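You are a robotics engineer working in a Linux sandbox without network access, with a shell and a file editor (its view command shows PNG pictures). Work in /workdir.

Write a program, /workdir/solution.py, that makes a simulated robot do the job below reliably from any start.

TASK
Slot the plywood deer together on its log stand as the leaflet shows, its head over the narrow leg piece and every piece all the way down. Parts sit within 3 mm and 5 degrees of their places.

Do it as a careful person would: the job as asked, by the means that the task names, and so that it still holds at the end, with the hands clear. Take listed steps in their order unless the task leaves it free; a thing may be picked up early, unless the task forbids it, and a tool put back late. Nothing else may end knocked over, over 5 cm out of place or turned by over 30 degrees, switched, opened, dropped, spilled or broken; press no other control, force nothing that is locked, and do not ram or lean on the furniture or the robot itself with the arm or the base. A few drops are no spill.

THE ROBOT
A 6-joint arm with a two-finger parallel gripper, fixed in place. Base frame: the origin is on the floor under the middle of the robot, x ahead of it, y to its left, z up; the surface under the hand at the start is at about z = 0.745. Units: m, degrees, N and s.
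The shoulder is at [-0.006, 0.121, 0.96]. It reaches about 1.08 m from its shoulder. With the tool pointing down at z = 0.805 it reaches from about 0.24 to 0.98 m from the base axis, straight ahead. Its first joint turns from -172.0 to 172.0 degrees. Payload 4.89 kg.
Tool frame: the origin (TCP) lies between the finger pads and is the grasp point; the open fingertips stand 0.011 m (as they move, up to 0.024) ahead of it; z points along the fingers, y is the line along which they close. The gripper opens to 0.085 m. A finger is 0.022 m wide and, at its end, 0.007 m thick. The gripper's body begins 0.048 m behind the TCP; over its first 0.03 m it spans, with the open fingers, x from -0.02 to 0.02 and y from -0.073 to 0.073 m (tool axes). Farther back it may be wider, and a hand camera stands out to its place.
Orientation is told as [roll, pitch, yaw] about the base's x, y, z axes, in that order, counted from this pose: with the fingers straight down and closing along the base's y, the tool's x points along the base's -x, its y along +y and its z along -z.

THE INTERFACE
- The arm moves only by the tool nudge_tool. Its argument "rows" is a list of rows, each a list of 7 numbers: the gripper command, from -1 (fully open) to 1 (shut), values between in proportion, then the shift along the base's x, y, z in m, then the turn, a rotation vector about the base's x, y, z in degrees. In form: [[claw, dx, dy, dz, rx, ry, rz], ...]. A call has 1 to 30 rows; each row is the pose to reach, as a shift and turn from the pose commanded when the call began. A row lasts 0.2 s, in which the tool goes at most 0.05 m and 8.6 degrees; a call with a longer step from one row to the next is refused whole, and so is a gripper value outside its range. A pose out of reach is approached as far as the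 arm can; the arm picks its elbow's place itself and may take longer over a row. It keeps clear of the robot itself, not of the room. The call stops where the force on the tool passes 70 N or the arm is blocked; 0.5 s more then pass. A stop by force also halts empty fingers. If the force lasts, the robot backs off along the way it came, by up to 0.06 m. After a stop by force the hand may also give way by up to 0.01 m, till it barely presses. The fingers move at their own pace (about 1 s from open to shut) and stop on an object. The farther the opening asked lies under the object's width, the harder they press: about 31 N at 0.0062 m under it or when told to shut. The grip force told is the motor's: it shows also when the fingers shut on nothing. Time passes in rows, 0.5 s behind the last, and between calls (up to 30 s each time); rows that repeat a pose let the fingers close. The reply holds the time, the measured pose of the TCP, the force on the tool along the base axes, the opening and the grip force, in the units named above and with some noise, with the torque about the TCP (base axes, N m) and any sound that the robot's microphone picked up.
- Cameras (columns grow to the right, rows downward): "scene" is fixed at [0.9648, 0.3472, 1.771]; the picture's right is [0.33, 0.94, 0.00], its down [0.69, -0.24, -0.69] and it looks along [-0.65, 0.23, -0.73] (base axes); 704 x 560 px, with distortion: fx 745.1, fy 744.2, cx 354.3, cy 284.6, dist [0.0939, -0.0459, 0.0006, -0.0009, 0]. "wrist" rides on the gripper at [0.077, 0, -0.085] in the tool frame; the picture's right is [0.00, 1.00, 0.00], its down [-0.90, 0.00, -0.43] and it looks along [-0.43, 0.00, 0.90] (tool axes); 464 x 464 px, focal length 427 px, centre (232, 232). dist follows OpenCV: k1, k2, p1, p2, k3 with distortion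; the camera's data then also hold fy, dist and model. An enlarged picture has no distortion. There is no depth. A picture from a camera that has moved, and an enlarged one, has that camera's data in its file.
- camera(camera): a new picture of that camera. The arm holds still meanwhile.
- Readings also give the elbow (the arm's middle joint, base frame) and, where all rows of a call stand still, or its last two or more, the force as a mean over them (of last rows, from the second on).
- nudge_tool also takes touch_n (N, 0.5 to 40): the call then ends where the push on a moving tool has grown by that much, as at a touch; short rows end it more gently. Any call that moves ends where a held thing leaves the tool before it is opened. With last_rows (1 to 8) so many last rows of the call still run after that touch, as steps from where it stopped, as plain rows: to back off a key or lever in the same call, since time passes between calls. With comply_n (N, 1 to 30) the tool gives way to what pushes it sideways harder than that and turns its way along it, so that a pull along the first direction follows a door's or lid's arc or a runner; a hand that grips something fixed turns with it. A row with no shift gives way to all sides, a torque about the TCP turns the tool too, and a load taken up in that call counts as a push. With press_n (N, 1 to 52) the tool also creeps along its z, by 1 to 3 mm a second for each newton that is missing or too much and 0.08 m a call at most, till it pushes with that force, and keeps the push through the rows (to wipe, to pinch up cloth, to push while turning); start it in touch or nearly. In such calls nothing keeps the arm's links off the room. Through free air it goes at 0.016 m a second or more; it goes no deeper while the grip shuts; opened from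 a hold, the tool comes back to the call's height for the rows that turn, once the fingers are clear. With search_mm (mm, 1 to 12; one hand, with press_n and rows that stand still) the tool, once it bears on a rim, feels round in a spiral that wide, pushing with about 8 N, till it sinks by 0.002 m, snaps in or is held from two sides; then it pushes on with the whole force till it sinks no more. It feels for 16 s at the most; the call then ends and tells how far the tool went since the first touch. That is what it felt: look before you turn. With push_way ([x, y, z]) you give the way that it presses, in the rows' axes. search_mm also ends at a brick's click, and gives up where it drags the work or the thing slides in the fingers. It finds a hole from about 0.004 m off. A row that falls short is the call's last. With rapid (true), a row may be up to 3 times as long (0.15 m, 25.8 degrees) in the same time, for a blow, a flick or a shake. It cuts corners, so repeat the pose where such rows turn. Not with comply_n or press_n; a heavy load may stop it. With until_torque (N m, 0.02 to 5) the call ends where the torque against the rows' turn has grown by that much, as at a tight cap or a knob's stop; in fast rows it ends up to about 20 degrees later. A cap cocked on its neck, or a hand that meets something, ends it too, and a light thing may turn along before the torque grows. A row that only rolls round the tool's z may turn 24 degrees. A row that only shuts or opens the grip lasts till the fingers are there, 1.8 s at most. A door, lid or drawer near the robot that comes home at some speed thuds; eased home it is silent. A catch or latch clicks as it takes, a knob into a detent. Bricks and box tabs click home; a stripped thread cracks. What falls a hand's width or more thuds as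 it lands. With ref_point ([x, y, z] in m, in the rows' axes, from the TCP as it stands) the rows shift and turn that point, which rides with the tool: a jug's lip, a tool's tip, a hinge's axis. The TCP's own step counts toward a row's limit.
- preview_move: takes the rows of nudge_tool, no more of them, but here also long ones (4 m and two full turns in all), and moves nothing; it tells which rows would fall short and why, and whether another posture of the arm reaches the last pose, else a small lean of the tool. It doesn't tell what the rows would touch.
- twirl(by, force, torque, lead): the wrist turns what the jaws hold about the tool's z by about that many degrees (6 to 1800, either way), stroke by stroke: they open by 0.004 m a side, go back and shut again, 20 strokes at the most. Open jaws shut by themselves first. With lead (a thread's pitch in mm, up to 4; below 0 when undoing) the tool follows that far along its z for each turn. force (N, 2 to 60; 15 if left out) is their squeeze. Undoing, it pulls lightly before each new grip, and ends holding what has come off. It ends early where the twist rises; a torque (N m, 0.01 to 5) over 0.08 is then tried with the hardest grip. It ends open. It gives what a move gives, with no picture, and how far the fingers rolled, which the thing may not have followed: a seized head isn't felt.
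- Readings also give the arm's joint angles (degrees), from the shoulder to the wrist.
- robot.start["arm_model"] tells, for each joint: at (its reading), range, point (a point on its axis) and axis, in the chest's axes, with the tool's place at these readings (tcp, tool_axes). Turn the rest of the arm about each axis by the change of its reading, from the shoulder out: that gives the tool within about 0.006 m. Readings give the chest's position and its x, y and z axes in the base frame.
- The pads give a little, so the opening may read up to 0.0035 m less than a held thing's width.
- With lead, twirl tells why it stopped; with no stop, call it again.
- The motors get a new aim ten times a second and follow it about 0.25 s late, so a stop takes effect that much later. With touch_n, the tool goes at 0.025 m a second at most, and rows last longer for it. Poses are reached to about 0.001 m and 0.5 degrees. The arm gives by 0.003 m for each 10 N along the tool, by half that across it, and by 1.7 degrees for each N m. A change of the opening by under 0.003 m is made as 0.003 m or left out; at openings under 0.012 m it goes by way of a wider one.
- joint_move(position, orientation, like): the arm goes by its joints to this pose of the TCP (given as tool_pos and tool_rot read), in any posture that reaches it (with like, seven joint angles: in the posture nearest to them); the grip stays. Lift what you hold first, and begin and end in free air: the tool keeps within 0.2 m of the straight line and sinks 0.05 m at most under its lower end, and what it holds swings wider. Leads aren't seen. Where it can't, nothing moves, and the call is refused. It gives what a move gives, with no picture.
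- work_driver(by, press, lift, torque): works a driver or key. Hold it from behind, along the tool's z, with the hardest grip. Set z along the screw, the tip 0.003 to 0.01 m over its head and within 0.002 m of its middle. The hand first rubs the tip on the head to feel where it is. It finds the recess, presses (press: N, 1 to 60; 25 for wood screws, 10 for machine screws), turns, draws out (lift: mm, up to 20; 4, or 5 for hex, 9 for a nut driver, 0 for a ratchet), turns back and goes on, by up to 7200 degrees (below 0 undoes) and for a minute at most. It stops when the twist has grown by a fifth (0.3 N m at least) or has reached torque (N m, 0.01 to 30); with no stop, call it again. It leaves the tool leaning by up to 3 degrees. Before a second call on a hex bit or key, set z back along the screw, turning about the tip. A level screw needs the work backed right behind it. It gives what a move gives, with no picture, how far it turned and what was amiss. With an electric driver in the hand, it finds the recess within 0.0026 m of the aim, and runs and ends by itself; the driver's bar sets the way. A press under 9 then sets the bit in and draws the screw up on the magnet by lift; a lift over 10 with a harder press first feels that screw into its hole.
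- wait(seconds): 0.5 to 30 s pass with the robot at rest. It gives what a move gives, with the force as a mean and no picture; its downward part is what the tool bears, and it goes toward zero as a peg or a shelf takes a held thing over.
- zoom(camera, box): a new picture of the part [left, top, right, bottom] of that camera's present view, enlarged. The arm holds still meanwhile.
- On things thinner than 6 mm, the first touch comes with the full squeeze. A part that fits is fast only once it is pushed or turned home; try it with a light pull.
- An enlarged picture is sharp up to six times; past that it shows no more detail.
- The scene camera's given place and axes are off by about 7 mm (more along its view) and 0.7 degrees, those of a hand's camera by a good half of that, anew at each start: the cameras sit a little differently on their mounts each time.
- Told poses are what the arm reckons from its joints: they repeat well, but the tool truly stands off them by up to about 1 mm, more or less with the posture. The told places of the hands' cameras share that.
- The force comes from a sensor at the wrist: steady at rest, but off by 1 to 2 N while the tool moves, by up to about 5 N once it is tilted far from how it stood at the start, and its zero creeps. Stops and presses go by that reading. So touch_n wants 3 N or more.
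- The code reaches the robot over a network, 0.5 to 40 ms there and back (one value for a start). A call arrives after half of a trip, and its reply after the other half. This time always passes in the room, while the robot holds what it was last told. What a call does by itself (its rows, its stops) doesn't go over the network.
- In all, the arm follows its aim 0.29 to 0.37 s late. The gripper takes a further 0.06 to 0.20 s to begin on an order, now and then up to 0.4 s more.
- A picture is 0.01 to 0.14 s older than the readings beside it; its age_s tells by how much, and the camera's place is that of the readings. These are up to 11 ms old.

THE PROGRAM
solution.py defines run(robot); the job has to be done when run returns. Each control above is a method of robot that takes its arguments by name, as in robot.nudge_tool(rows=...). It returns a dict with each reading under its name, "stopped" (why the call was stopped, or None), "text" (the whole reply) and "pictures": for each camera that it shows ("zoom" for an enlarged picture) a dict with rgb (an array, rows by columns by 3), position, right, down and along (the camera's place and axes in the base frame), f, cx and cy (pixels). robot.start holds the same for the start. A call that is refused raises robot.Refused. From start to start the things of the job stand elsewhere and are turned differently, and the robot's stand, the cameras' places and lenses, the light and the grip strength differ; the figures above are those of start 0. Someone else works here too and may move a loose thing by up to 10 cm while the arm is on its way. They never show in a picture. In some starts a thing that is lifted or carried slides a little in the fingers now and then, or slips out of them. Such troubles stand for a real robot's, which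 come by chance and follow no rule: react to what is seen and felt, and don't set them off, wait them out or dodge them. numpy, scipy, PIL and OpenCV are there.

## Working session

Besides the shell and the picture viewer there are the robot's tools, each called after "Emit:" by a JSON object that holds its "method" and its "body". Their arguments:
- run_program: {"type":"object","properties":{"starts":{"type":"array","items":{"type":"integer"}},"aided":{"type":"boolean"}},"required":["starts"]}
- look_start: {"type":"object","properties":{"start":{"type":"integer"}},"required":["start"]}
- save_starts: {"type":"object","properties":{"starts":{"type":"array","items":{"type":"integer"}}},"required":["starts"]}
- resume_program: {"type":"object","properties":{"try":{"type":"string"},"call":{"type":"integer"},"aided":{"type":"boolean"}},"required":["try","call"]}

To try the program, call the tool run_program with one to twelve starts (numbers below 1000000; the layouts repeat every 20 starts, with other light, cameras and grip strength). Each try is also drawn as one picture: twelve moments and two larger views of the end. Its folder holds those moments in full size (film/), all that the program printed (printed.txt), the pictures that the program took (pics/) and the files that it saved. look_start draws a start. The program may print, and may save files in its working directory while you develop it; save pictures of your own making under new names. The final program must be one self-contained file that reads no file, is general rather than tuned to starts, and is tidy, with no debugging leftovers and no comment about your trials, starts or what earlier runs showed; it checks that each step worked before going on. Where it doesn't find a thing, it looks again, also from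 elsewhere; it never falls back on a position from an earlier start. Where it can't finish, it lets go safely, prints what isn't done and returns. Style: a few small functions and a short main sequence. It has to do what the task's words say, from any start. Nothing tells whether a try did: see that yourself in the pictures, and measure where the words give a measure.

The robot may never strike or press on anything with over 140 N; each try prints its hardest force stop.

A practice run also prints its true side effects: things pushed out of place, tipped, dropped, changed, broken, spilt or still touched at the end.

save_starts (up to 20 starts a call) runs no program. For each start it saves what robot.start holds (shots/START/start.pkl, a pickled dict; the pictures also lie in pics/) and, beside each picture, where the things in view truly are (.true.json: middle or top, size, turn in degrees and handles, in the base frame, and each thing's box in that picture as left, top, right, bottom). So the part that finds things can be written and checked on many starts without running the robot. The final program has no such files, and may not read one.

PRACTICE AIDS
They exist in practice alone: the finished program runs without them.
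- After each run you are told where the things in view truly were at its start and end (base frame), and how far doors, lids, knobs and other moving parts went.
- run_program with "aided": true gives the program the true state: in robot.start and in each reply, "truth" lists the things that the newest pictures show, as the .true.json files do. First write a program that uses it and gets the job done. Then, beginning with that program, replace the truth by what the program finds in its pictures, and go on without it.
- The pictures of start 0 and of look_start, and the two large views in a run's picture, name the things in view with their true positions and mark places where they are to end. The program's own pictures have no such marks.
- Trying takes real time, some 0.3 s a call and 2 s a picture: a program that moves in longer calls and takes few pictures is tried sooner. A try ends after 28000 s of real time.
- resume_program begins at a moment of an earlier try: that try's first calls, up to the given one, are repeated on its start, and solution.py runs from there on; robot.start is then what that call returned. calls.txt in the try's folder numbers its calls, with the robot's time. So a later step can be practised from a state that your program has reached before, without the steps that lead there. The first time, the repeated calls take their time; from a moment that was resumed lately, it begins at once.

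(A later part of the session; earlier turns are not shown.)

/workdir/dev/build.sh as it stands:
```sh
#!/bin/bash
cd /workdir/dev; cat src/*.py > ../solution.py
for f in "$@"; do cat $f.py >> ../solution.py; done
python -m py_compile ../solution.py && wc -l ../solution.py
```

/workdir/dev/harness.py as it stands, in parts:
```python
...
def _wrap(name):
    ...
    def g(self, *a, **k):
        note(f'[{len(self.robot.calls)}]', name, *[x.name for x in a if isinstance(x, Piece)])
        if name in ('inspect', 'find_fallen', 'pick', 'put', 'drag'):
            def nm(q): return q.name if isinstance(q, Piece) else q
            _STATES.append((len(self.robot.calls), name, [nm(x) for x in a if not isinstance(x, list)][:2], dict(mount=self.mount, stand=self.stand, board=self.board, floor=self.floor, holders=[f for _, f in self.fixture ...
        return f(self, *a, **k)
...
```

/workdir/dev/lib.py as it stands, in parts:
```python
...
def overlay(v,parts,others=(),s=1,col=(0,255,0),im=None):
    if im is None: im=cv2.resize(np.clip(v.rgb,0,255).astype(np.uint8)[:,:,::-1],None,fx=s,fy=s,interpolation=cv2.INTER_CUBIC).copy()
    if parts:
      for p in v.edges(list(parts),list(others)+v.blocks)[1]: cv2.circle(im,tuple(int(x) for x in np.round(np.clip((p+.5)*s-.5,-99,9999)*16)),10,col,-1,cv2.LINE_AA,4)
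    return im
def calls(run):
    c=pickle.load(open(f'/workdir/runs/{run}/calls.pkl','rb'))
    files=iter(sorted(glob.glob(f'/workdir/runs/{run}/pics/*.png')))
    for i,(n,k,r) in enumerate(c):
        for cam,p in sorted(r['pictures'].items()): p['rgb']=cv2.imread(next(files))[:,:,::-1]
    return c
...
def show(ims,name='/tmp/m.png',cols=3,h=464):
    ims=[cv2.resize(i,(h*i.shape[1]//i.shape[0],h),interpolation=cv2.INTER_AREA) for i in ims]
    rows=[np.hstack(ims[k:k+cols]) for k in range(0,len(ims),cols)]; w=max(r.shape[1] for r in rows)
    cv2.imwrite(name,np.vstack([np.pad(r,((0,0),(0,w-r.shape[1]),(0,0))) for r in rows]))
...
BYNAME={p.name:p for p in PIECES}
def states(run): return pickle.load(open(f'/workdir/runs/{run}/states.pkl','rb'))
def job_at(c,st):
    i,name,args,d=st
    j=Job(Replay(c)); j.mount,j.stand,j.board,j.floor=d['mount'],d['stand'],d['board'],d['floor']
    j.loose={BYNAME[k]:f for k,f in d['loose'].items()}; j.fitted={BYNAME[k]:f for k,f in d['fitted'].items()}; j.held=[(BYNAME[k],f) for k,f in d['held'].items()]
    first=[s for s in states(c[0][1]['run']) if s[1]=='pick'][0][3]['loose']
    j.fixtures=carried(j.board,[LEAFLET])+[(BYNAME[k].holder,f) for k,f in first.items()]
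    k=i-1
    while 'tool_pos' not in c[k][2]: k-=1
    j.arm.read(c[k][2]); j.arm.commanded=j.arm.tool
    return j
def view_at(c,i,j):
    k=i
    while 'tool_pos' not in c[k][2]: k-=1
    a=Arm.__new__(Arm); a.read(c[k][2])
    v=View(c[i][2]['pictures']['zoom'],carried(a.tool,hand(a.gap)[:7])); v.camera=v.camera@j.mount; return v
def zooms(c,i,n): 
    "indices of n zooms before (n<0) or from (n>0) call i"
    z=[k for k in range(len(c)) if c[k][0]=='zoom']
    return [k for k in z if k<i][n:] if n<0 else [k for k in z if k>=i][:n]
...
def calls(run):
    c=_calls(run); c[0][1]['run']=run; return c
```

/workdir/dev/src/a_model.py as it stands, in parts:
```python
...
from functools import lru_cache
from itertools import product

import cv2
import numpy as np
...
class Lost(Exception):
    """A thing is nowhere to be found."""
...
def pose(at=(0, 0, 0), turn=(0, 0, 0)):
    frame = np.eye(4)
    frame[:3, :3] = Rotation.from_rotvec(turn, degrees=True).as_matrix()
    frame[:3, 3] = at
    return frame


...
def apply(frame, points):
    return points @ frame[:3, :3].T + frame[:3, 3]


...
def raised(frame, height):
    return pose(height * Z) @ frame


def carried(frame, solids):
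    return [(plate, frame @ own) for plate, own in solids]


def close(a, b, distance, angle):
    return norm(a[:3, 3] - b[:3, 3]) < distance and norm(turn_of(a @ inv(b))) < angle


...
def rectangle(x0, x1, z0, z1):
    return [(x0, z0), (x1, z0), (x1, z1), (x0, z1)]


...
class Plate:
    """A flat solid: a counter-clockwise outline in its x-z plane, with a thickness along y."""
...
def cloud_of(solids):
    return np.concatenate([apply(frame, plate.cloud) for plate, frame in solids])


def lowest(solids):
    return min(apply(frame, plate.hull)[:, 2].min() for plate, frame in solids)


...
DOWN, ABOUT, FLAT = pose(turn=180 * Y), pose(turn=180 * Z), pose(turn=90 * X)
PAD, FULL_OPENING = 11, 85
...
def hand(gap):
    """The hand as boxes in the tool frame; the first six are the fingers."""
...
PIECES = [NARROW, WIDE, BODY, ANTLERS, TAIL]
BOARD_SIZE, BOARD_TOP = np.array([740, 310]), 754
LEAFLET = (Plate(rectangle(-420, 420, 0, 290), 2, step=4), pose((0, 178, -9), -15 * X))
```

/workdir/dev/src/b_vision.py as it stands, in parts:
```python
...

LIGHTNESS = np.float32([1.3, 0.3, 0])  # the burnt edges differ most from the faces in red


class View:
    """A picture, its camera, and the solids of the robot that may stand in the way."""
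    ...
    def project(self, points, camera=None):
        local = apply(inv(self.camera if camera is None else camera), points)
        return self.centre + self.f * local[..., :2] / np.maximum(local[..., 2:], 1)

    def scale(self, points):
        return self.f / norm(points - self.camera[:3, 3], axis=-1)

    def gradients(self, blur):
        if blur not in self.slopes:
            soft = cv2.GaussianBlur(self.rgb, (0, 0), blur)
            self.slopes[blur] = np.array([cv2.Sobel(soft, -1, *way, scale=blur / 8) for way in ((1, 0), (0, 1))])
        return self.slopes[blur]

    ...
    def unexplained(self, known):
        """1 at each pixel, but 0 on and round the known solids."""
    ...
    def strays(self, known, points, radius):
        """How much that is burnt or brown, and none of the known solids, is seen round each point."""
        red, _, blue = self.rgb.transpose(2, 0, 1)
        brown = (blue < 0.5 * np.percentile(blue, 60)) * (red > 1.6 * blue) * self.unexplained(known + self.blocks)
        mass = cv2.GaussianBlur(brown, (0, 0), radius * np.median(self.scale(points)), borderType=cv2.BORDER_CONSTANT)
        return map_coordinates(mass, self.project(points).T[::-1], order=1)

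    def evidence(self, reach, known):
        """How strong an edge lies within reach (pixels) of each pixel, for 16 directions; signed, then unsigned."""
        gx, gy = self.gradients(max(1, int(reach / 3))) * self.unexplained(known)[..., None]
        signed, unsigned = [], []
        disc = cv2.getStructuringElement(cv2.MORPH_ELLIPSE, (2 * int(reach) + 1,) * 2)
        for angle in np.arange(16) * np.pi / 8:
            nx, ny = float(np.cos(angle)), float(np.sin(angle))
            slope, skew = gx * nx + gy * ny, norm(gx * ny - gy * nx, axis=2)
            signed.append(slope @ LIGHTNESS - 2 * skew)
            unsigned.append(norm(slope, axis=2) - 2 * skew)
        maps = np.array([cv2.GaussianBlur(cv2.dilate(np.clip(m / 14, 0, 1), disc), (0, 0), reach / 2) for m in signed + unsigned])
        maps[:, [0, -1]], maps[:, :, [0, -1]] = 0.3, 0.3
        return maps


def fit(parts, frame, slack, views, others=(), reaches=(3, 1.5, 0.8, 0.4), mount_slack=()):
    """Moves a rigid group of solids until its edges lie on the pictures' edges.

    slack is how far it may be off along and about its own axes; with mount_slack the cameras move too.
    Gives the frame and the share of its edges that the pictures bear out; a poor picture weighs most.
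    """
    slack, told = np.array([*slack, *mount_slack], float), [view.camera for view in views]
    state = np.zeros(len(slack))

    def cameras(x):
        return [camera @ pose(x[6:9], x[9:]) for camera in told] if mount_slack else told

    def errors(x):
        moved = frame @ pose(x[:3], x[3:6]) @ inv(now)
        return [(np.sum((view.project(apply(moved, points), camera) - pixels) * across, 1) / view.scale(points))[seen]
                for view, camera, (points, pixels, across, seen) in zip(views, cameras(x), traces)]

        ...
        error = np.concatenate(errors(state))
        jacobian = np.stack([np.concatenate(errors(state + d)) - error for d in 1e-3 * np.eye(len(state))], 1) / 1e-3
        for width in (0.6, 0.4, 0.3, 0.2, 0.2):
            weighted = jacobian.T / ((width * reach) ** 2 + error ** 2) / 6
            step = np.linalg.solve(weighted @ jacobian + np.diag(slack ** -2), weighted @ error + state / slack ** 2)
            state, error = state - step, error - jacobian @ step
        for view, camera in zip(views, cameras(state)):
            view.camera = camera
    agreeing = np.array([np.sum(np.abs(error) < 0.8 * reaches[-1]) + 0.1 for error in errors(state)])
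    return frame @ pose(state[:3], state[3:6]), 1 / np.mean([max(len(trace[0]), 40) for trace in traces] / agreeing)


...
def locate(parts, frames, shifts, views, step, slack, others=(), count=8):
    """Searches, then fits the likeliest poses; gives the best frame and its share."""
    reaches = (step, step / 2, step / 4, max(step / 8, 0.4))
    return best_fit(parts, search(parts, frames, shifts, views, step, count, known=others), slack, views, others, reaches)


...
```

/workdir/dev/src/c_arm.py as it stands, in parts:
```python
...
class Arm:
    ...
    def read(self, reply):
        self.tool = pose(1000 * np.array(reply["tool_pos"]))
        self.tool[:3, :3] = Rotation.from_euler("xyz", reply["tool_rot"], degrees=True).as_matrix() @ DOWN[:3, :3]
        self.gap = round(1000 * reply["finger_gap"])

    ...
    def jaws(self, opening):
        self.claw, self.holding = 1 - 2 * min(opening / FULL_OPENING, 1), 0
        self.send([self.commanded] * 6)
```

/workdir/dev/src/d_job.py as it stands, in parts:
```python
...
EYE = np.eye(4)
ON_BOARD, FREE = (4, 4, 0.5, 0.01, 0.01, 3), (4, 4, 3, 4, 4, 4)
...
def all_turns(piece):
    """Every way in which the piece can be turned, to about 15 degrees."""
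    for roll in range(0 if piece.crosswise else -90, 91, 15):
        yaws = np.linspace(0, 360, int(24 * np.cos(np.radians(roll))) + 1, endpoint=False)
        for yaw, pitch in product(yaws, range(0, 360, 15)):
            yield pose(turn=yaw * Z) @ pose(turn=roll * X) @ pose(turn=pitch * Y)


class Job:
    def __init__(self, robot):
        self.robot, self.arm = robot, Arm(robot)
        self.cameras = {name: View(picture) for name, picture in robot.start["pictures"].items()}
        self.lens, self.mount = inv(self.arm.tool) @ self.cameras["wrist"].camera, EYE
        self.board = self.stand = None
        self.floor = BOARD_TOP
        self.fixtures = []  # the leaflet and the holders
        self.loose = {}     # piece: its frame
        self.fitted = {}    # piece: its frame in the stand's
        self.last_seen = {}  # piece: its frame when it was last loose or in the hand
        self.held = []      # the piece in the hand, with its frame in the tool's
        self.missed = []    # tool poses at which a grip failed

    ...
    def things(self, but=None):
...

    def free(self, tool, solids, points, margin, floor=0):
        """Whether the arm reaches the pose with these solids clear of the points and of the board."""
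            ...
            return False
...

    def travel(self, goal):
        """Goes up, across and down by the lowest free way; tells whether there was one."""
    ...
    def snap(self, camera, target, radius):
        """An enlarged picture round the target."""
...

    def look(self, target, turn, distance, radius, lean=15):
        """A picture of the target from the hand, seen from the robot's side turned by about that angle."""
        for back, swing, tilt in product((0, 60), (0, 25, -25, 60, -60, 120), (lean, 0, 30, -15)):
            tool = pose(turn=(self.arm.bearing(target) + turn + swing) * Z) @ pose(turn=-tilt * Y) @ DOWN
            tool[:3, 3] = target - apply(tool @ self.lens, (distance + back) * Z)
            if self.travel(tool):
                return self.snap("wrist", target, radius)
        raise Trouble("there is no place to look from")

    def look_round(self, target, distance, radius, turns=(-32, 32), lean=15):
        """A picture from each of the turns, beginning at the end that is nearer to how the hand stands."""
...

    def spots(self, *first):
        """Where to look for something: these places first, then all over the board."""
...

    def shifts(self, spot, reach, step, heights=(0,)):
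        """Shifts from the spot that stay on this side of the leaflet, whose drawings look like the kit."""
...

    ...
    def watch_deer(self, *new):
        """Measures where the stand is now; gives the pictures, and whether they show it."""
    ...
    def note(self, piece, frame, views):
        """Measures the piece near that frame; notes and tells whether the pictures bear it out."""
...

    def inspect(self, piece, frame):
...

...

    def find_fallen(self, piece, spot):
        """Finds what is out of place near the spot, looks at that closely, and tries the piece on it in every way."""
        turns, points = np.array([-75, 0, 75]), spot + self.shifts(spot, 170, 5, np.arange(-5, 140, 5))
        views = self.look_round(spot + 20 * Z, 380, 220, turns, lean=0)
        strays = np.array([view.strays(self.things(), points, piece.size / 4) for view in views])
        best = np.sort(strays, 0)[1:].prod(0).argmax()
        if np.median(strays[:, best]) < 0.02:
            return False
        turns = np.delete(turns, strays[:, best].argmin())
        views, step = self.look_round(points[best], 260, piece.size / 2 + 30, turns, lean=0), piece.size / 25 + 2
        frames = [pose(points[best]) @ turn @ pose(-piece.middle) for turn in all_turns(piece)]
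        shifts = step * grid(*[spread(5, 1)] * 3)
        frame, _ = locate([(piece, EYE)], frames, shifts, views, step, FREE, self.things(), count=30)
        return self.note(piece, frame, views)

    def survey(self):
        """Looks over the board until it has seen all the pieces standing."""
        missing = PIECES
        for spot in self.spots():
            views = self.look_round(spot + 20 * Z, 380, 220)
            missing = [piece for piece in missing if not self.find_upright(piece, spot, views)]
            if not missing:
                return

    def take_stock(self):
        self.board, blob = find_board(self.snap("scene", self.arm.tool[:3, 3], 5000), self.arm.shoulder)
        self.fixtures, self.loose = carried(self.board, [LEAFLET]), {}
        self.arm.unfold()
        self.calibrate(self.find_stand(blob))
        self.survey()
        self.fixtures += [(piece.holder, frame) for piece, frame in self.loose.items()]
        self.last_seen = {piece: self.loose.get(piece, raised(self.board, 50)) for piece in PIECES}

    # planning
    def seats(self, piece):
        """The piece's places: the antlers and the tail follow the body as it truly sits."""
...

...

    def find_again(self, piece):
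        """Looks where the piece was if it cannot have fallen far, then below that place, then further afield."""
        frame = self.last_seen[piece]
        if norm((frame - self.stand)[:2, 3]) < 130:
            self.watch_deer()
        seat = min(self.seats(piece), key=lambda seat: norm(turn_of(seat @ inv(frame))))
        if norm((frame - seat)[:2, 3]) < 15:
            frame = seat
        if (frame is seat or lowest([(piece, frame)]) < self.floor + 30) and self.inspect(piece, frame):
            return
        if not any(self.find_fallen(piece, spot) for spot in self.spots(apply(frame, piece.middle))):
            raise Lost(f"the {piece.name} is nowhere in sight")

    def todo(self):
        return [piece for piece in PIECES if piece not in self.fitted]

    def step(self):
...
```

View /tmp/m.png

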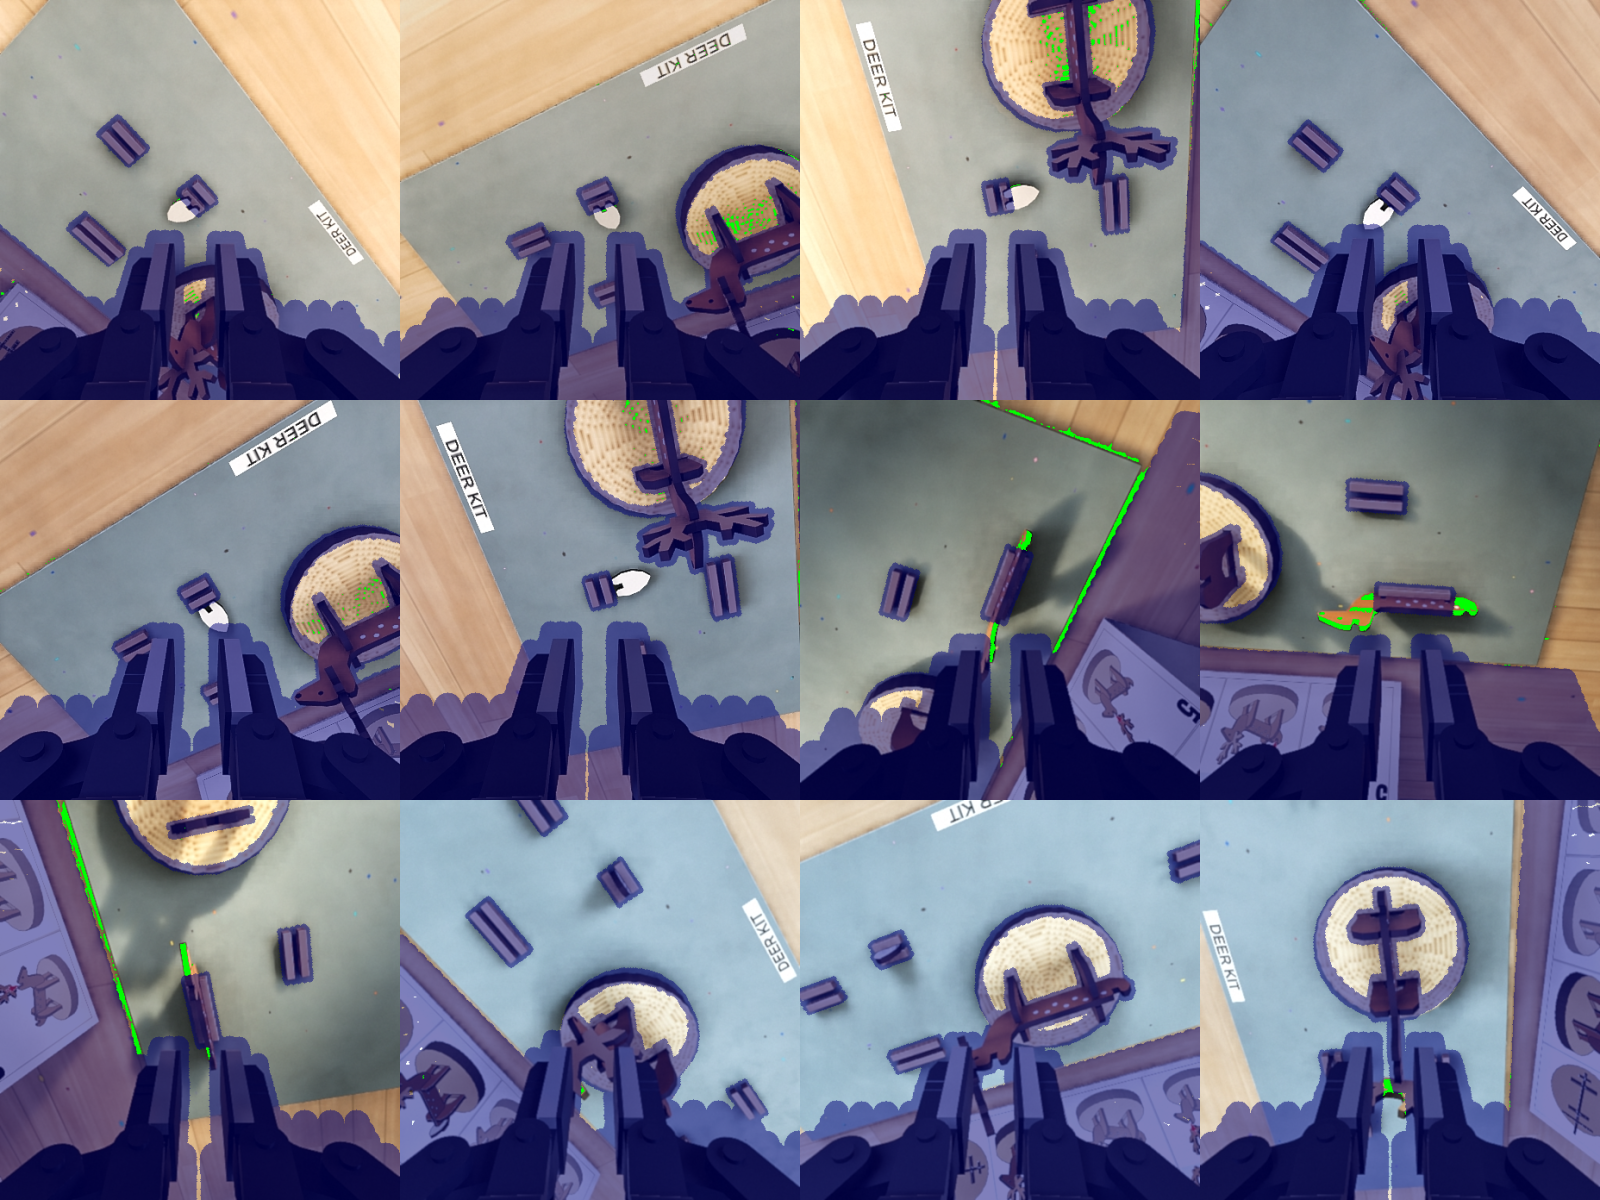

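```bash
cd /workdir/dev; cat > /tmp/b.py <<'E'
exec(open('/workdir/dev/lib.py').read())
import os
END={40:(0,770,791),43:(391,728,844),48:(440,595,773),49:(431,786,765),52:(332,679,847)}
THIN=int(sys.argv[1]); THR=float(sys.argv[2])
def mask(v,known):
    m=np.ones(v.rgb.shape[:2],np.float32)
    for plate,frame in known:
        thin=THIN and isinstance(plate,Piece)
        pts=apply(frame,np.concatenate([plate.rim+3*Y,plate.rim-3*Y]) if thin else plate.marks)
        pix,rad=np.clip(v.project(pts),-999,9999),(2.5 if thin else 3.5)*plate.step*v.scale(pts)
        for p,r in zip(np.rint(pix).astype(int).tolist(),np.rint(rad).astype(int).tolist()): cv2.circle(m,p,r,0,-1)
    return m
def edgy(v,known):
    g=norm(v.gradients(1),axis=0).max(2)
    return np.clip(g/THR-1,0,1).astype(np.float32)*mask(v,known+v.blocks)
def strays(v,known,points,radius):
    mass=cv2.GaussianBlur(edgy(v,known),(0,0),radius*np.median(v.scale(points)),borderType=cv2.BORDER_CONSTANT)
    return map_coordinates(mass,v.project(points).T[::-1],order=1)
ims=[]
for s in (40,41,43,44,48,49,52,55):
    run=f'024_start{s}'; c=calls(run); S=states(run); prev=None
    for n,st in enumerate(S):
        if st[1]!='find_fallen': prev=None; continue
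        piece=BYNAME[st[2][0]]; spot=st[2][1]; j=job_at(c,st)
        nxt=[x for x in S[n:] if x[1] in('pick','drag')]
        truth=apply(nxt[0][3]['loose'][piece.name],piece.middle) if nxt else np.array(END[s])
        if prev: continue
        prev=1
        views=[view_at(c,k,j) for k in zooms(c,st[0],3)]; step=piece.size/25+2
        points=spot+j.shifts(spot,170,step,np.arange(-5,150,step))
        m=np.array([strays(v,j.things(),points,piece.size/4) for v in views]); odds=np.prod(m+0.004,0)**(1/3)*np.exp(-norm((points-spot)[:,:2],axis=1)**2/2/100**2); b=odds.argmax()
        t=norm(points-truth,axis=1).argmin()
        print(s,st[0],piece.name[:6],'spot off',round(norm((spot-truth)[:2])),'max',odds[b].round(3),(m[:,b]*100).round(1),'err',(points[b]-truth).round(0),'rank',(odds>=odds[t]).sum())
        if (s,st[0]) in ((44,184),(52,235),(43,159),(49,65)):
            for v in views:
                im=overlay(v,[]); im[mask(v,j.things()+v.blocks)==0]//=2; im[edgy(v,j.things())>0.3]=(0,255,0); ims.append(im)
show(ims,cols=4,h=400)
E
python /tmp/b.py 0 12; echo;  python /tmp/b.py 1 12
```

```text
40 61 narrow spot off 79 max 0.117 [12.7 14.6 14.2] err [12. 12. -2.] rank 179
40 130 body spot off 0 max 0.026 [2.1 3.3 2.2] err [ 36.  18. -24.] rank 463
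41 124 antler spot off 41 max 0.161 [18.6 18.3 14. ] err [-1. -5. -7.] rank 24
41 147 antler spot off 30 max 0.179 [18.  18.6 17.3] err [ 6.  3. -8.] rank 2
41 200 antler spot off 10 max 0.2 [19.1 19.5 20.3] err [-1. -3. -2.] rank 1
41 223 antler spot off 28 max 0.201 [20.6 20.8 19.9] err [-1. -4. -2.] rank 13
41 268 tail spot off 37 max 0.165 [16.5 14.3 19.8] err [  1. -10.  -0.] rank 62
43 84 wide l spot off 77 max 0.024 [1.6 4.9 1.1] err [-33.  34.  19.] rank 2217
43 159 antler spot off 17 max 0.04 [18.  16.  14.3] err [ -29. -160.  -66.] rank 2949
44 132 antler spot off 189 max 0.029 [13.5 10.6 12.2] err [-196.  -59.   21.] rank 20597
44 184 tail spot off 25 max 0.121 [11.9 12.  12.9] err [ 0.  6. -3.] rank 44
48 119 antler spot off 17 max 0.1 [11.3 14.7  5.3] err [-10.   7.  -6.] rank 57
48 169 tail spot off 1 max 0.092 [24.6 29.9 26. ] err [-117.  -90.  -12.] rank 15680
49 65 narrow spot off 107 max 0.047 [20.  17.5 15.8] err [ -25. -270.   18.] rank 9426
52 55 narrow spot off 1 max 0.048 [2.9 7.2 4. ] err [ 0. -1. 35.] rank 276
52 108 narrow spot off 85 max 0.066 [ 4.3 10.2 10. ] err [ 22.  13. -14.] rank 554
52 161 wide l spot off 7 max 0.088 [10.5  9.7  5.9] err [ -1.   5. -25.] rank 35
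52 235 antler spot off 25 max 0.03 [14.6  9.3 11. ] err [ -16. -159.  -64.] rank 2299
55 76 wide l spot off 4 max 0.074 [7.7 8.  5.6] err [10. -1.  9.] rank 122
55 158 antler spot off 18 max 0.027 [11.9  9.7  9.6] err [ -58. -157. -124.] rank 705

40 61 narrow spot off 79 max 0.117 [12.7 14.6 14.2] err [12. 12. -2.] rank 179
40 130 body spot off 0 max 0.026 [2.1 3.3 2.2] err [ 36.  18. -24.] rank 464
41 124 antler spot off 41 max 0.161 [18.6 18.3 14. ] err [-1. -5. -7.] rank 24
41 147 antler spot off 30 max 0.179 [18.2 18.6 17.3] err [ 6.  3. -8.] rank 2
41 200 antler spot off 10 max 0.2 [19.1 19.5 20.3] err [-1. -3. -2.] rank 1
41 223 antler spot off 28 max 0.201 [20.6 20.8 19.9] err [-1. -4. -2.] rank 13
41 268 tail spot off 37 max 0.165 [16.5 14.3 19.8] err [  1. -10.  -0.] rank 62
43 84 wide l spot off 77 max 0.024 [1.7 4.3 1.2] err [-39.  40.  19.] rank 2313
43 159 antler spot off 17 max 0.04 [18.  16.  14.3] err [ -29. -160.  -66.] rank 1140
44 132 antler spot off 189 max 0.029 [13.5 10.6 12.2] err [-196.  -59.   21.] rank 25108
44 184 tail spot off 25 max 0.121 [11.9 12.  12.9] err [ 0.  6. -3.] rank 44
48 119 antler spot off 17 max 0.1 [11.3 14.7  5.3] err [-10.   7.  -6.] rank 57
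48 169 tail spot off 1 max 0.092 [24.6 29.9 26. ] err [-117.  -90.  -12.] rank 16143
49 65 narrow spot off 107 max 0.047 [20.  17.5 15.8] err [ -25. -270.   18.] rank 9430
52 55 narrow spot off 1 max 0.048 [2.9 7.2 4. ] err [ 0. -1. 35.] rank 276
52 108 narrow spot off 85 max 0.066 [ 4.3 10.2 10. ] err [ 22.  13. -14.] rank 554
52 161 wide l spot off 7 max 0.088 [10.5  9.7  5.9] err [ -1.   5. -25.] rank 35
52 235 antler spot off 25 max 0.035 [1.8 3.7 4.8] err [ 13. -15. -18.] rank 638
55 76 wide l spot off 4 max 0.074 [7.7 8.  5.6] err [10. -1.  9.] rank 122
55 158 antler spot off 18 max 0.027 [11.9  9.7  9.6] err [ -58. -157. -124.] rank 470
```

```bash
cd /workdir/dev; nproc; python - <<'E'
p='src/b_vision.py'; s=open(p).read()
s=s.replace('''        """How much that is burnt or brown, and none of the known solids, is seen round each point."""
        red, _, blue = self.rgb.transpose(2, 0, 1)
        brown = (blue < 0.5 * np.percentile(blue, 60)) * (red > 1.6 * blue) * self.unexplained(known + self.blocks)
        mass = cv2.GaussianBlur(brown, (0, 0), radius * np.median(self.scale(points)), borderType=cv2.BORDER_CONSTANT)
''','''        """How much that is brown or has sharp edges, and is none of the known solids, is seen round each point."""
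        red, _, blue = self.rgb.transpose(2, 0, 1)
        brown = (blue < 0.4 * np.percentile(blue, 60)) & (red > 1.6 * blue)
        sharp = np.clip(norm(self.gradients(1), axis=0).max(2) / 12 - 1, 0, 1)
        odd = np.maximum(0.5 * brown, sharp) * self.unexplained(known + self.blocks)
        mass = cv2.GaussianBlur(odd, (0, 0), radius * np.median(self.scale(points)), borderType=cv2.BORDER_CONSTANT)
''')
open(p,'w').write(s)
p='src/a_model.py'; s=open(p).read()
s=s.replace('''LEAFLET = (Plate(rectangle(-420, 420, 0, 290), 2, step=4), pose((0, 178, -9), -15 * X))
''','''LEAFLET = (Plate(rectangle(-420, 420, 0, 290), 2, step=4), pose((0, 178, -9), -15 * X))
LABEL = (Plate(rectangle(-50, 50, -12, 12), 1, step=3), pose((0, -132, -4)) @ FLAT)
''')
open(p,'w').write(s)
E
sed -i 's/j.fixtures=carried(j.board,\[LEAFLET\])/j.fixtures=carried(j.board,[LEAFLET,LABEL])/' lib.py
sed -i 's/self.fixtures\[1:\]/self.fixtures[2:]/' harness.py
cat > /tmp/b.py <<'E'
exec(open('/workdir/dev/lib.py').read())
from multiprocessing import Pool
cv2.setNumThreads(1)
END={40:(0,770,791),43:(391,728,844),48:(440,595,773),49:(431,786,765),52:(332,679,847)}
_ev=View.evidence
def one(a):
    s,i,mode=a
    run=f'024_start{s}'; c=calls(run); S=states(run); n=[k for k,x in enumerate(S) if x[0]==i and x[1]=='find_fallen'][0]; st=S[n]
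    piece=BYNAME[st[2][0]]; spot=st[2][1]; j=job_at(c,st)
    nxt=[x for x in S[n:] if x[1] in('pick','drag')]
    truth=apply(nxt[0][3]['loose'][piece.name],piece.middle) if nxt else np.array(END[s])
    views=[view_at(c,k,j) for k in zooms(c,st[0],3)]; step=piece.size/25+2
    for p in PIECES: p.marks=p.cloud
    points=spot+j.shifts(spot,170,step,np.arange(-5,150,step))
    m=np.array([v.strays(j.things(),points,piece.size/4) for v in views]); odds=np.prod(m+0.004,0)**(1/3)*np.exp(-norm((points-spot)[:,:2],axis=1)**2/2/120**2); b=odds.argmax()
    t=norm(points-truth,axis=1).argmin()
    if mode&1:
        for p in PIECES: p.marks=np.concatenate([p.rim+3*Y,p.rim-3*Y])
    def ev(self,reach,known):
        maps=_ev(self,reach,known)
        return np.maximum(maps,0.3*(1-self.unexplained(known+self.blocks))) if mode&2 else maps
    View.evidence=ev
    t0=time.time()
    frames=[pose(points[b])@turn@pose(-piece.middle) for turn in all_turns(piece)]
    f,sh=locate([(piece,EYE)],frames,points[np.argsort(-odds)[:2000]]-points[b],views,step,FREE,j.things(),count=30)
    return f"{s} {i} {piece.name[:6]} m{mode} max {odds[b]:.3f} err {(points[b]-truth).round(0)} rank {(odds>=odds[t]).sum()} -> {sh:.2f} {(apply(f,piece.middle)-truth).round(0)} {time.time()-t0:.0f}s"
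with Pool(4) as P:
    for r in P.imap(one,[(s,i,m) for s,i in ((43,159),(52,235),(49,65),(44,184),(55,158),(43,84)) for m in range(4)]): print(r,flush=True)
E
OMP_NUM_THREADS=1 timeout 570 python /tmp/b.py
```

```text
2
43 159 antler m0 max 0.030 err [ 11. -22. -15.] rank 1733 -> 0.15 [  2. -33. -43.] 50s
43 159 antler m1 max 0.030 err [ 11. -22. -15.] rank 1733 -> 0.15 [  2. -33. -43.] 48s
43 159 antler m2 max 0.030 err [ 11. -22. -15.] rank 1733 -> 0.15 [  1. -28. -61.] 50s
43 159 antler m3 max 0.030 err [ 11. -22. -15.] rank 1733 -> 0.15 [  1. -28. -61.] 52s
52 235 antler m0 max 0.028 err [ 13. -21. -18.] rank 1643 -> 0.12 [  7. -29. -66.] 53s
52 235 antler m1 max 0.028 err [ 13. -21. -18.] rank 1643 -> 0.12 [  7. -29. -66.] 54s
52 235 antler m2 max 0.028 err [ 13. -21. -18.] rank 1643 -> 0.38 [-0.  1. -1.] 55s
52 235 antler m3 max 0.028 err [ 13. -21. -18.] rank 1643 -> 0.38 [-0.  1. -1.] 56s
49 65 narrow m0 max 0.029 err [ 25. -40. -16.] rank 2562 -> 0.23 [ -8. -60. -15.] 51s
49 65 narrow m1 max 0.029 err [ 25. -40. -16.] rank 2562 -> 0.23 [ -8. -60. -15.] 49s
49 65 narrow m2 max 0.029 err [ 25. -40. -16.] rank 2562 -> 0.24 [  4. -64.  40.] 51s
49 65 narrow m3 max 0.029 err [ 25. -40. -16.] rank 2562 -> 0.24 [  4. -64.  40.] 50s
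44 184 tail m0 max 0.123 err [ 0.  6. -3.] rank 48 -> 0.33 [-1.  0.  0.] 43s
44 184 tail m1 max 0.123 err [ 0.  6. -3.] rank 48 -> 0.33 [-1.  0.  0.] 43s
44 184 tail m2 max 0.123 err [ 0.  6. -3.] rank 48 -> 0.32 [-1.  0.  0.] 44s
44 184 tail m3 max 0.123 err [ 0.  6. -3.] rank 48 -> 0.32 [-1.  0.  0.] 43s
55 158 antler m0 max 0.020 err [-12.  10.  -9.] rank 35 -> 0.18 [23. 17. -7.] 53s
55 158 antler m1 max 0.020 err [-12.  10.  -9.] rank 35 -> 0.18 [23. 17. -7.] 54s
55 158 antler m2 max 0.020 err [-12.  10.  -9.] rank 35 -> 0.18 [23. 17. -7.] 54s
55 158 antler m3 max 0.020 err [-12.  10.  -9.] rank 35 -> 0.18 [23. 17. -7.] 52s
43 84 wide l m0 max 0.053 err [ -4.  17. -22.] rank 199 -> 0.29 [-1. -1.  2.] 48s
43 84 wide l m1 max 0.053 err [ -4.  17. -22.] rank 199 -> 0.29 [-1. -1.  2.] 48s
43 84 wide l m2 max 0.053 err [ -4.  17. -22.] rank 199 -> 0.29 [-1. -1.  2.] 46s
43 84 wide l m3 max 0.053 err [ -4.  17. -22.] rank 199 -> 0.29 [-1. -1.  2.] 46s
```

```bash
cd /workdir/dev; python - <<'E'
p='src/b_vision.py'; s=open(p).read()
s=s.replace('''        """How strong an edge lies within reach (pixels) of each pixel, for 16 directions; signed, then unsigned."""
        gx, gy = self.gradients(max(1, int(reach / 3))) * self.unexplained(known)[..., None]
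''','''        """How strong an edge lies within reach (pixels) of each pixel, for 16 directions; signed, then unsigned."""
        mask = self.unexplained(known)
        gx, gy = self.gradients(max(1, int(reach / 3))) * mask[..., None]
''')
s=s.replace('''        maps = np.array([cv2.GaussianBlur(cv2.dilate(np.clip(m / 14, 0, 1), disc), (0, 0), reach / 2) for m in signed + unsigned])
        maps[:, [0, -1]], maps[:, :, [0, -1]] = 0.3, 0.3
        return maps
''','''        maps = [cv2.dilate(np.clip(strength / 14, 0, 1), disc) for strength in signed + unsigned]
        maps = np.array([np.maximum(cv2.GaussianBlur(m, (0, 0), reach / 2), UNKNOWN * (1 - mask)) for m in maps])
        maps[:, [0, -1]] = maps[:, :, [0, -1]] = UNKNOWN
        return maps
''')
s=s.replace('''most from the faces in red
''','''most from the faces in red
UNKNOWN = 0.3  # the evidence for an edge that is hidden or off the picture
''')
s=s.replace('''    Gives the frame and the share of its edges that the pictures bear out; a poor picture weighs most.
''','''    Gives the frame and the share of its edges that the pictures bear out; of three or more, the worst is left out.
''')
s=s.replace('''    agreeing = np.array([np.sum(np.abs(error) < 0.8 * reaches[-1]) + 0.1 for error in errors(state)])
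    return frame @ pose(state[:3], state[3:6]), 1 / np.mean([max(len(trace[0]), 40) for trace in traces] / agreeing)
''','''    shares = [(np.sum(np.abs(error) < 0.8 * reaches[-1]) + 0.1) / max(len(trace[0]), 40)
              for error, trace in zip(errors(state), traces)]
    return frame @ pose(state[:3], state[3:6]), harmonic_mean(sorted(shares)[len(views) > 2:])
''')
open(p,'w').write(s)
p='src/a_model.py'; s=open(p).read()
s=s.replace('from itertools import product\n','from itertools import product\nfrom statistics import harmonic_mean\n')
open(p,'w').write(s)
p='src/d_job.py'; s=open(p).read()
a=s.index('    def find_fallen'); b=s.index('    def survey')
s=s[:a]+'''    def odds(self, piece, points, views):
        """How likely it is that a piece lies round each of the points."""
        strays = [view.strays(self.things(), points, piece.size / 4) for view in views]
        return np.exp(np.log(np.add(strays, 0.004)).mean(0))

    def find_fallen(self, piece, spot):
        """Finds what is out of place near the spot, looks at that closely, and tries the piece on it in every way."""
        step, turns = piece.size / 25 + 2, (-75, 0, 75)
        points = spot + self.shifts(spot, 170, step, np.arange(-5, 150, step))
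        odds = self.odds(piece, points, self.look_round(spot + 20 * Z, 380, 220, turns, lean=0))
        odds *= np.exp(-(norm((points - spot)[:, :2], axis=1) / 200) ** 2)
        for _ in range(2):
            if odds.max() < 0.012:
                break
            target = points[odds.argmax()]
            near = norm(points - target, axis=1) < piece.size / 2 + 45
            views = self.look_round(target, 280, piece.size / 2 + 50, turns, lean=0)
            shifts = points[near][np.argsort(-odds[near] * self.odds(piece, points[near], views))[:2000]] - target
            frames = [pose(target) @ turn @ pose(-piece.middle) for turn in all_turns(piece)]
            frame, _ = locate([(piece, EYE)], frames, shifts, views, step, FREE, self.things(), count=30)
            if self.note(piece, frame, views):
                return True
            odds[near] = 0
        return False

'''+s[b:]
a=s.index('    def find_again'); b=s.index('    def todo')
s=s[:a]+'''    def find_again(self, piece):
        """Looks where the piece was let go or would have dropped into, then round that place, then further afield."""
        frame = self.last_seen[piece]
        self.arm.jaws(FULL_OPENING)
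        if norm((frame - self.stand)[:2, 3]) < 130:
            self.watch_deer()
        places = [place for place in [*self.seats(piece), self.homes[piece]]
                  if close(raised(place, (frame - place)[2, 3]), frame, 20, 60)]
        if lowest([(piece, frame)]) < self.floor + 30:
            places.append(frame)
        if any(self.inspect(piece, place) for place in places):
            return
        if not any(self.find_fallen(piece, spot) for spot in self.spots(apply(frame, piece.middle))):
            raise Lost(f"the {piece.name} is nowhere in sight")

'''+s[b:]
s=s.replace('''        self.last_seen = {piece: self.loose.get(piece, raised(self.board, 50)) for piece in PIECES}
''','''        self.homes = {piece: self.loose.get(piece, raised(self.board, 50)) for piece in PIECES}
        self.last_seen = dict(self.homes)
''')
s=s.replace('''        self.last_seen = {}  # piece''','''        self.homes = {}     # piece: its frame in its holder
        self.last_seen = {}  # piece''')
s=s.replace("carried(self.board, [LEAFLET]), {}","carried(self.board, [LEAFLET, LABEL]), {}")
s=s.replace("# the leaflet and the holders","# the leaflet, the board's label and the holders")
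open(p,'w').write(s)
E
grep -n "jaws(" src/*.py; cd ..; dev/build.sh harness drops
```

```text
src/c_arm.py:88:    def jaws(self, opening):
src/d_job.py:282:        arm.jaws(0)
src/d_job.py:292:        arm.jaws(width + 14)
src/d_job.py:310:        arm.jaws(0)
src/d_job.py:407:        arm.jaws(arm.gap + 14)
src/d_job.py:453:        self.arm.jaws(FULL_OPENING)
1108 ../solution.py
```

```bash
cd /workdir/dev; python - <<'E'
p='src/d_job.py'; s=open(p).read()
s=s.replace('''        self.arm.jaws(FULL_OPENING)
        if norm''','''        if norm''')
s=s.replace('''            if self.travel(tool):
                return self.snap("wrist", target, radius)
''','''            if self.travel(tool):
                self.open_wide()
                return self.snap("wrist", target, radius)
''')
s=s.replace('''    def look(self, target''','''    def open_wide(self):
        """Takes the empty fingers out of the middle of the picture, where there is room."""
        arm, points = self.arm, cloud_of(self.things())
        if not self.held and arm.gap < FULL_OPENING - 3 and self.free(arm.tool, hand(FULL_OPENING), points, 10):
            arm.jaws(FULL_OPENING)

    def look(self, target''')
open(p,'w').write(s)
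E
cd ..; dev/build.sh harness drops
```

```text
1114 ../solution.py
```

Emit:
{"method": "run_program", "body": {"starts": [40,43,48,49,52,56,57,58]}}

```text
start 40: the program ran to its end; ended at 1266 s after 498 calls; force stops 0; side effects: none; picture: runs/025_start40/film.png
truly, at the start (base frame, m): narrow leg piece middle [0.03, 0.665, 0.793], turned 0.0 degrees; wide leg piece middle [0.37, 0.77, 0.793], turned 0.0 degrees; deer body middle [0.0, 0.77, 0.791], turned 0.0 degrees; antler piece middle [0.435, 0.665, 0.784], turned 0.0 degrees; deer tail middle [0.34, 0.645, 0.773], turned 0.0 degrees
truly, at the end (base frame, m): narrow leg piece middle [0.234, 0.73, 0.805], turned -90.0 degrees; wide leg piece middle [0.166, 0.73, 0.805], turned 90.0 degrees; deer body middle [0.214, 0.73, 0.849], turned 0.0 degrees; antler piece middle [0.257, 0.73, 0.895], turned 90.0 degrees; deer tail middle [0.148, 0.73, 0.844], turned -90.0 degrees; slotted log stand middle [0.2, 0.729, 0.767], turned 0.0 degrees; deer kit board middle [0.2, 0.695, 0.754], turned 0.0 degrees; deer leaflet middle [0.2, 0.985, 0.878], turned 0.0 degrees
narrow leg piece: drop
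narrow leg piece: it no longer sits well in the fingers
antlers: drop
tail: drop
cpu 241 calls 499

start 43: the program ran to its end; ended at 1861 s after 520 calls; force stops 0; side effects: none; picture: runs/025_start43/film.png
truly, at the start (base frame, m): narrow leg piece middle [0.18, 0.665, 0.793], turned 0.0 degrees; wide leg piece middle [0.52, 0.77, 0.793], turned 0.0 degrees; deer body middle [0.15, 0.77, 0.791], turned 0.0 degrees; antler piece middle [0.585, 0.665, 0.784], turned 0.0 degrees; deer tail middle [0.49, 0.645, 0.773], turned 0.0 degrees; deer kit board middle [0.35, 0.695, 0.754], turned 0.0 degrees; slotted log stand middle [0.35, 0.729, 0.767], turned 0.0 degrees
truly, at the end (base frame, m): narrow leg piece middle [0.384, 0.729, 0.805], turned 90.0 degrees; wide leg piece middle [0.316, 0.729, 0.805], turned 90.0 degrees; deer body middle [0.365, 0.729, 0.849], turned 0.0 degrees; antler piece middle [0.391, 0.73, 0.844], turned 77.0 degrees; deer tail middle [0.49, 0.645, 0.773], turned 0.0 degrees; deer kit board middle [0.35, 0.695, 0.754], turned 0.0 degrees; slotted log stand middle [0.35, 0.728, 0.767], turned 0.0 degrees
wide leg piece: drop
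antlers: drop
es, **options)
  File "solution.py", line 505, in send
    reply = self.robot.nudge_tool(rows=np.array(rows).tolist(), **options)
  File "solution.py", line 1050, in call
    if len(s.calls) > _MAX: raise RuntimeError('too many calls')
                            ^^^^^^^^^^^^^^^^^^^^^^^^^^^^^^^^^^^^
RuntimeError: too many calls

cpu 846 calls 521

start 48: the program ran to its end; ended at 755 s after 299 calls; force stops 0; side effects: none; picture: runs/025_start48/film.png
truly, at the start (base frame, m): narrow leg piece middle [0.13, 0.615, 0.793], turned 0.0 degrees; wide leg piece middle [0.47, 0.72, 0.793], turned 0.0 degrees; deer body middle [0.1, 0.72, 0.791], turned 0.0 degrees; antler piece middle [0.535, 0.615, 0.784], turned 0.0 degrees; deer tail middle [0.44, 0.595, 0.773], turned 0.0 degrees
truly, at the end (base frame, m): narrow leg piece middle [0.334, 0.68, 0.805], turned 90.0 degrees; wide leg piece middle [0.266, 0.68, 0.805], turned 90.0 degrees; deer body middle [0.315, 0.68, 0.849], turned 0.0 degrees; antler piece middle [0.357, 0.68, 0.895], turned -90.0 degrees; deer tail middle [0.248, 0.68, 0.844], turned 90.0 degrees; slotted log stand middle [0.3, 0.679, 0.767], turned 0.0 degrees; deer kit board middle [0.3, 0.645, 0.754], turned 0.0 degrees; deer leaflet middle [0.3, 0.939, 0.878], turned 2.0 degrees
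narrow leg piece: drop
body: drop
body: it slipped out of the fingers
body: it slipped out of the fingers
tail: drop
cpu 224 calls 300

start 49: the program ran to its end; ended at 837 s after 373 calls; force stops 0; side effects: none; picture: runs/025_start49/film.png
truly, at the start (base frame, m): narrow leg piece middle [0.23, 0.615, 0.793], turned 0.0 degrees; wide leg piece middle [0.57, 0.72, 0.793], turned 0.0 degrees; deer body middle [0.2, 0.72, 0.791], turned 0.0 degrees; antler piece middle [0.635, 0.615, 0.784], turned 0.0 degrees; deer tail middle [0.54, 0.595, 0.773], turned 0.0 degrees
truly, at the end (base frame, m): narrow leg piece middle [0.435, 0.678, 0.805], turned 90.0 degrees; wide leg piece middle [0.367, 0.678, 0.805], turned 90.0 degrees; deer body middle [0.416, 0.678, 0.849], turned 0.0 degrees; antler piece middle [0.458, 0.678, 0.895], turned -90.0 degrees; deer tail middle [0.349, 0.679, 0.845], turned 90.0 degrees; slotted log stand middle [0.401, 0.677, 0.767], turned 0.0 degrees; deer kit board middle [0.4, 0.645, 0.754], turned 0.0 degrees; deer leaflet middle [0.397, 0.936, 0.878], turned 0.0 degrees
narrow leg piece: drop
wide leg piece: drop
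cpu 167 calls 374

start 52: the program ran to its end; ended at 572 s after 238 calls; force stops 0; side effects: none; picture: runs/025_start52/film.png
truly, at the start (base frame, m): narrow leg piece middle [0.13, 0.615, 0.793], turned 0.0 degrees; wide leg piece middle [0.47, 0.72, 0.793], turned 0.0 degrees; deer body middle [0.1, 0.72, 0.791], turned 0.0 degrees; antler piece middle [0.535, 0.615, 0.784], turned 0.0 degrees; deer tail middle [0.44, 0.595, 0.773], turned 0.0 degrees; slotted log stand middle [0.3, 0.679, 0.767], turned 0.0 degrees; deer kit board middle [0.3, 0.645, 0.754], turned 0.0 degrees; deer leaflet middle [0.23, 0.937, 0.878], turned 0.0 degrees
truly, at the end (base frame, m): narrow leg piece middle [0.334, 0.68, 0.805], turned -90.0 degrees; wide leg piece middle [0.266, 0.68, 0.805], turned -90.0 degrees; deer body middle [0.314, 0.68, 0.849], turned 0.0 degrees; antler piece middle [0.357, 0.681, 0.895], turned -90.0 degrees; deer tail middle [0.248, 0.68, 0.844], turned 91.0 degrees; slotted log stand middle [0.3, 0.679, 0.767], turned 0.0 degrees; deer kit board middle [0.3, 0.645, 0.754], turned 0.0 degrees; deer leaflet middle [0.23, 0.937, 0.878], turned 0.0 degrees
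narrow leg piece: drop
antlers: drop
tail: drop
cpu 96 calls 239

start 56: the program ran to its end; ended at 421 s after 188 calls; force stops 0; side effects: none; picture: runs/025_start56/film.png
truly, at the start (base frame, m): narrow leg piece middle [0.23, 0.615, 0.793], turned 0.0 degrees; wide leg piece middle [0.57, 0.72, 0.793], turned 0.0 degrees; deer body middle [0.2, 0.72, 0.791], turned 0.0 degrees; antler piece middle [0.635, 0.615, 0.784], turned 0.0 degrees; deer tail middle [0.54, 0.595, 0.773], turned 0.0 degrees; slotted log stand middle [0.4, 0.679, 0.767], turned 0.0 degrees; deer kit board middle [0.4, 0.645, 0.754], turned 0.0 degrees
truly, at the end (base frame, m): narrow leg piece middle [0.433, 0.681, 0.805], turned -90.0 degrees; wide leg piece middle [0.365, 0.68, 0.805], turned 90.0 degrees; deer body middle [0.413, 0.68, 0.849], turned 0.0 degrees; antler piece middle [0.456, 0.68, 0.895], turned 90.0 degrees; deer tail middle [0.347, 0.68, 0.845], turned -89.0 degrees; slotted log stand middle [0.399, 0.679, 0.767], turned 0.0 degrees; deer kit board middle [0.4, 0.645, 0.754], turned 0.0 degrees; deer leaflet middle [0.403, 0.942, 0.878], turned 1.0 degrees
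body: drop
tail: drop
cpu 63 calls 189

start 57: the program ran to its end; ended at 630 s after 266 calls; force stops 0; side effects: none; picture: runs/025_start57/film.png
truly, at the start (base frame, m): narrow leg piece middle [0.18, 0.615, 0.793], turned 0.0 degrees; wide leg piece middle [0.52, 0.72, 0.793], turned 0.0 degrees; deer body middle [0.15, 0.72, 0.791], turned 0.0 degrees; antler piece middle [0.585, 0.615, 0.784], turned 0.0 degrees; deer tail middle [0.49, 0.595, 0.773], turned 0.0 degrees; slotted log stand middle [0.35, 0.679, 0.767], turned 0.0 degrees; deer kit board middle [0.35, 0.645, 0.754], turned 0.0 degrees
truly, at the end (base frame, m): narrow leg piece middle [0.384, 0.678, 0.805], turned -90.0 degrees; wide leg piece middle [0.317, 0.678, 0.805], turned -90.0 degrees; deer body middle [0.365, 0.678, 0.849], turned 0.0 degrees; antler piece middle [0.408, 0.678, 0.895], turned 90.0 degrees; deer tail middle [0.299, 0.678, 0.844], turned -90.0 degrees; slotted log stand middle [0.35, 0.678, 0.767], turned 0.0 degrees; deer kit board middle [0.35, 0.645, 0.754], turned 0.0 degrees; deer leaflet middle [0.405, 0.935, 0.878], turned 0.0 degrees
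wide leg piece: drop
body: drop
antlers: drop
cpu 126 calls 267

start 58: the program ran to its end; ended at 1553 s after 432 calls; force stops 0; side effects: none; picture: runs/025_start58/film.png
truly, at the start (base frame, m): narrow leg piece middle [0.13, 0.615, 0.793], turned 0.0 degrees; wide leg piece middle [0.47, 0.72, 0.793], turned 0.0 degrees; deer body middle [0.1, 0.72, 0.791], turned 0.0 degrees; antler piece middle [0.535, 0.615, 0.784], turned 0.0 degrees; deer tail middle [0.44, 0.595, 0.773], turned 0.0 degrees; deer kit board middle [0.3, 0.645, 0.754], turned 0.0 degrees; slotted log stand middle [0.3, 0.679, 0.767], turned 0.0 degrees
truly, at the end (base frame, m): narrow leg piece middle [0.333, 0.681, 0.805], turned 90.0 degrees; wide leg piece middle [0.265, 0.681, 0.805], turned -90.0 degrees; deer body middle [0.098, 0.757, 0.763], turned 3.0 degrees; antler piece middle [0.535, 0.615, 0.784], turned 0.0 degrees; deer tail middle [0.44, 0.595, 0.773], turned 0.0 degrees; deer kit board middle [0.3, 0.645, 0.754], turned 0.0 degrees; slotted log stand middle [0.299, 0.68, 0.767], turned 0.0 degrees
narrow leg piece: drop
body: drop
the body is nowhere in sight
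Not fitted: body, antlers, tail
cpu 1052 calls 433
```

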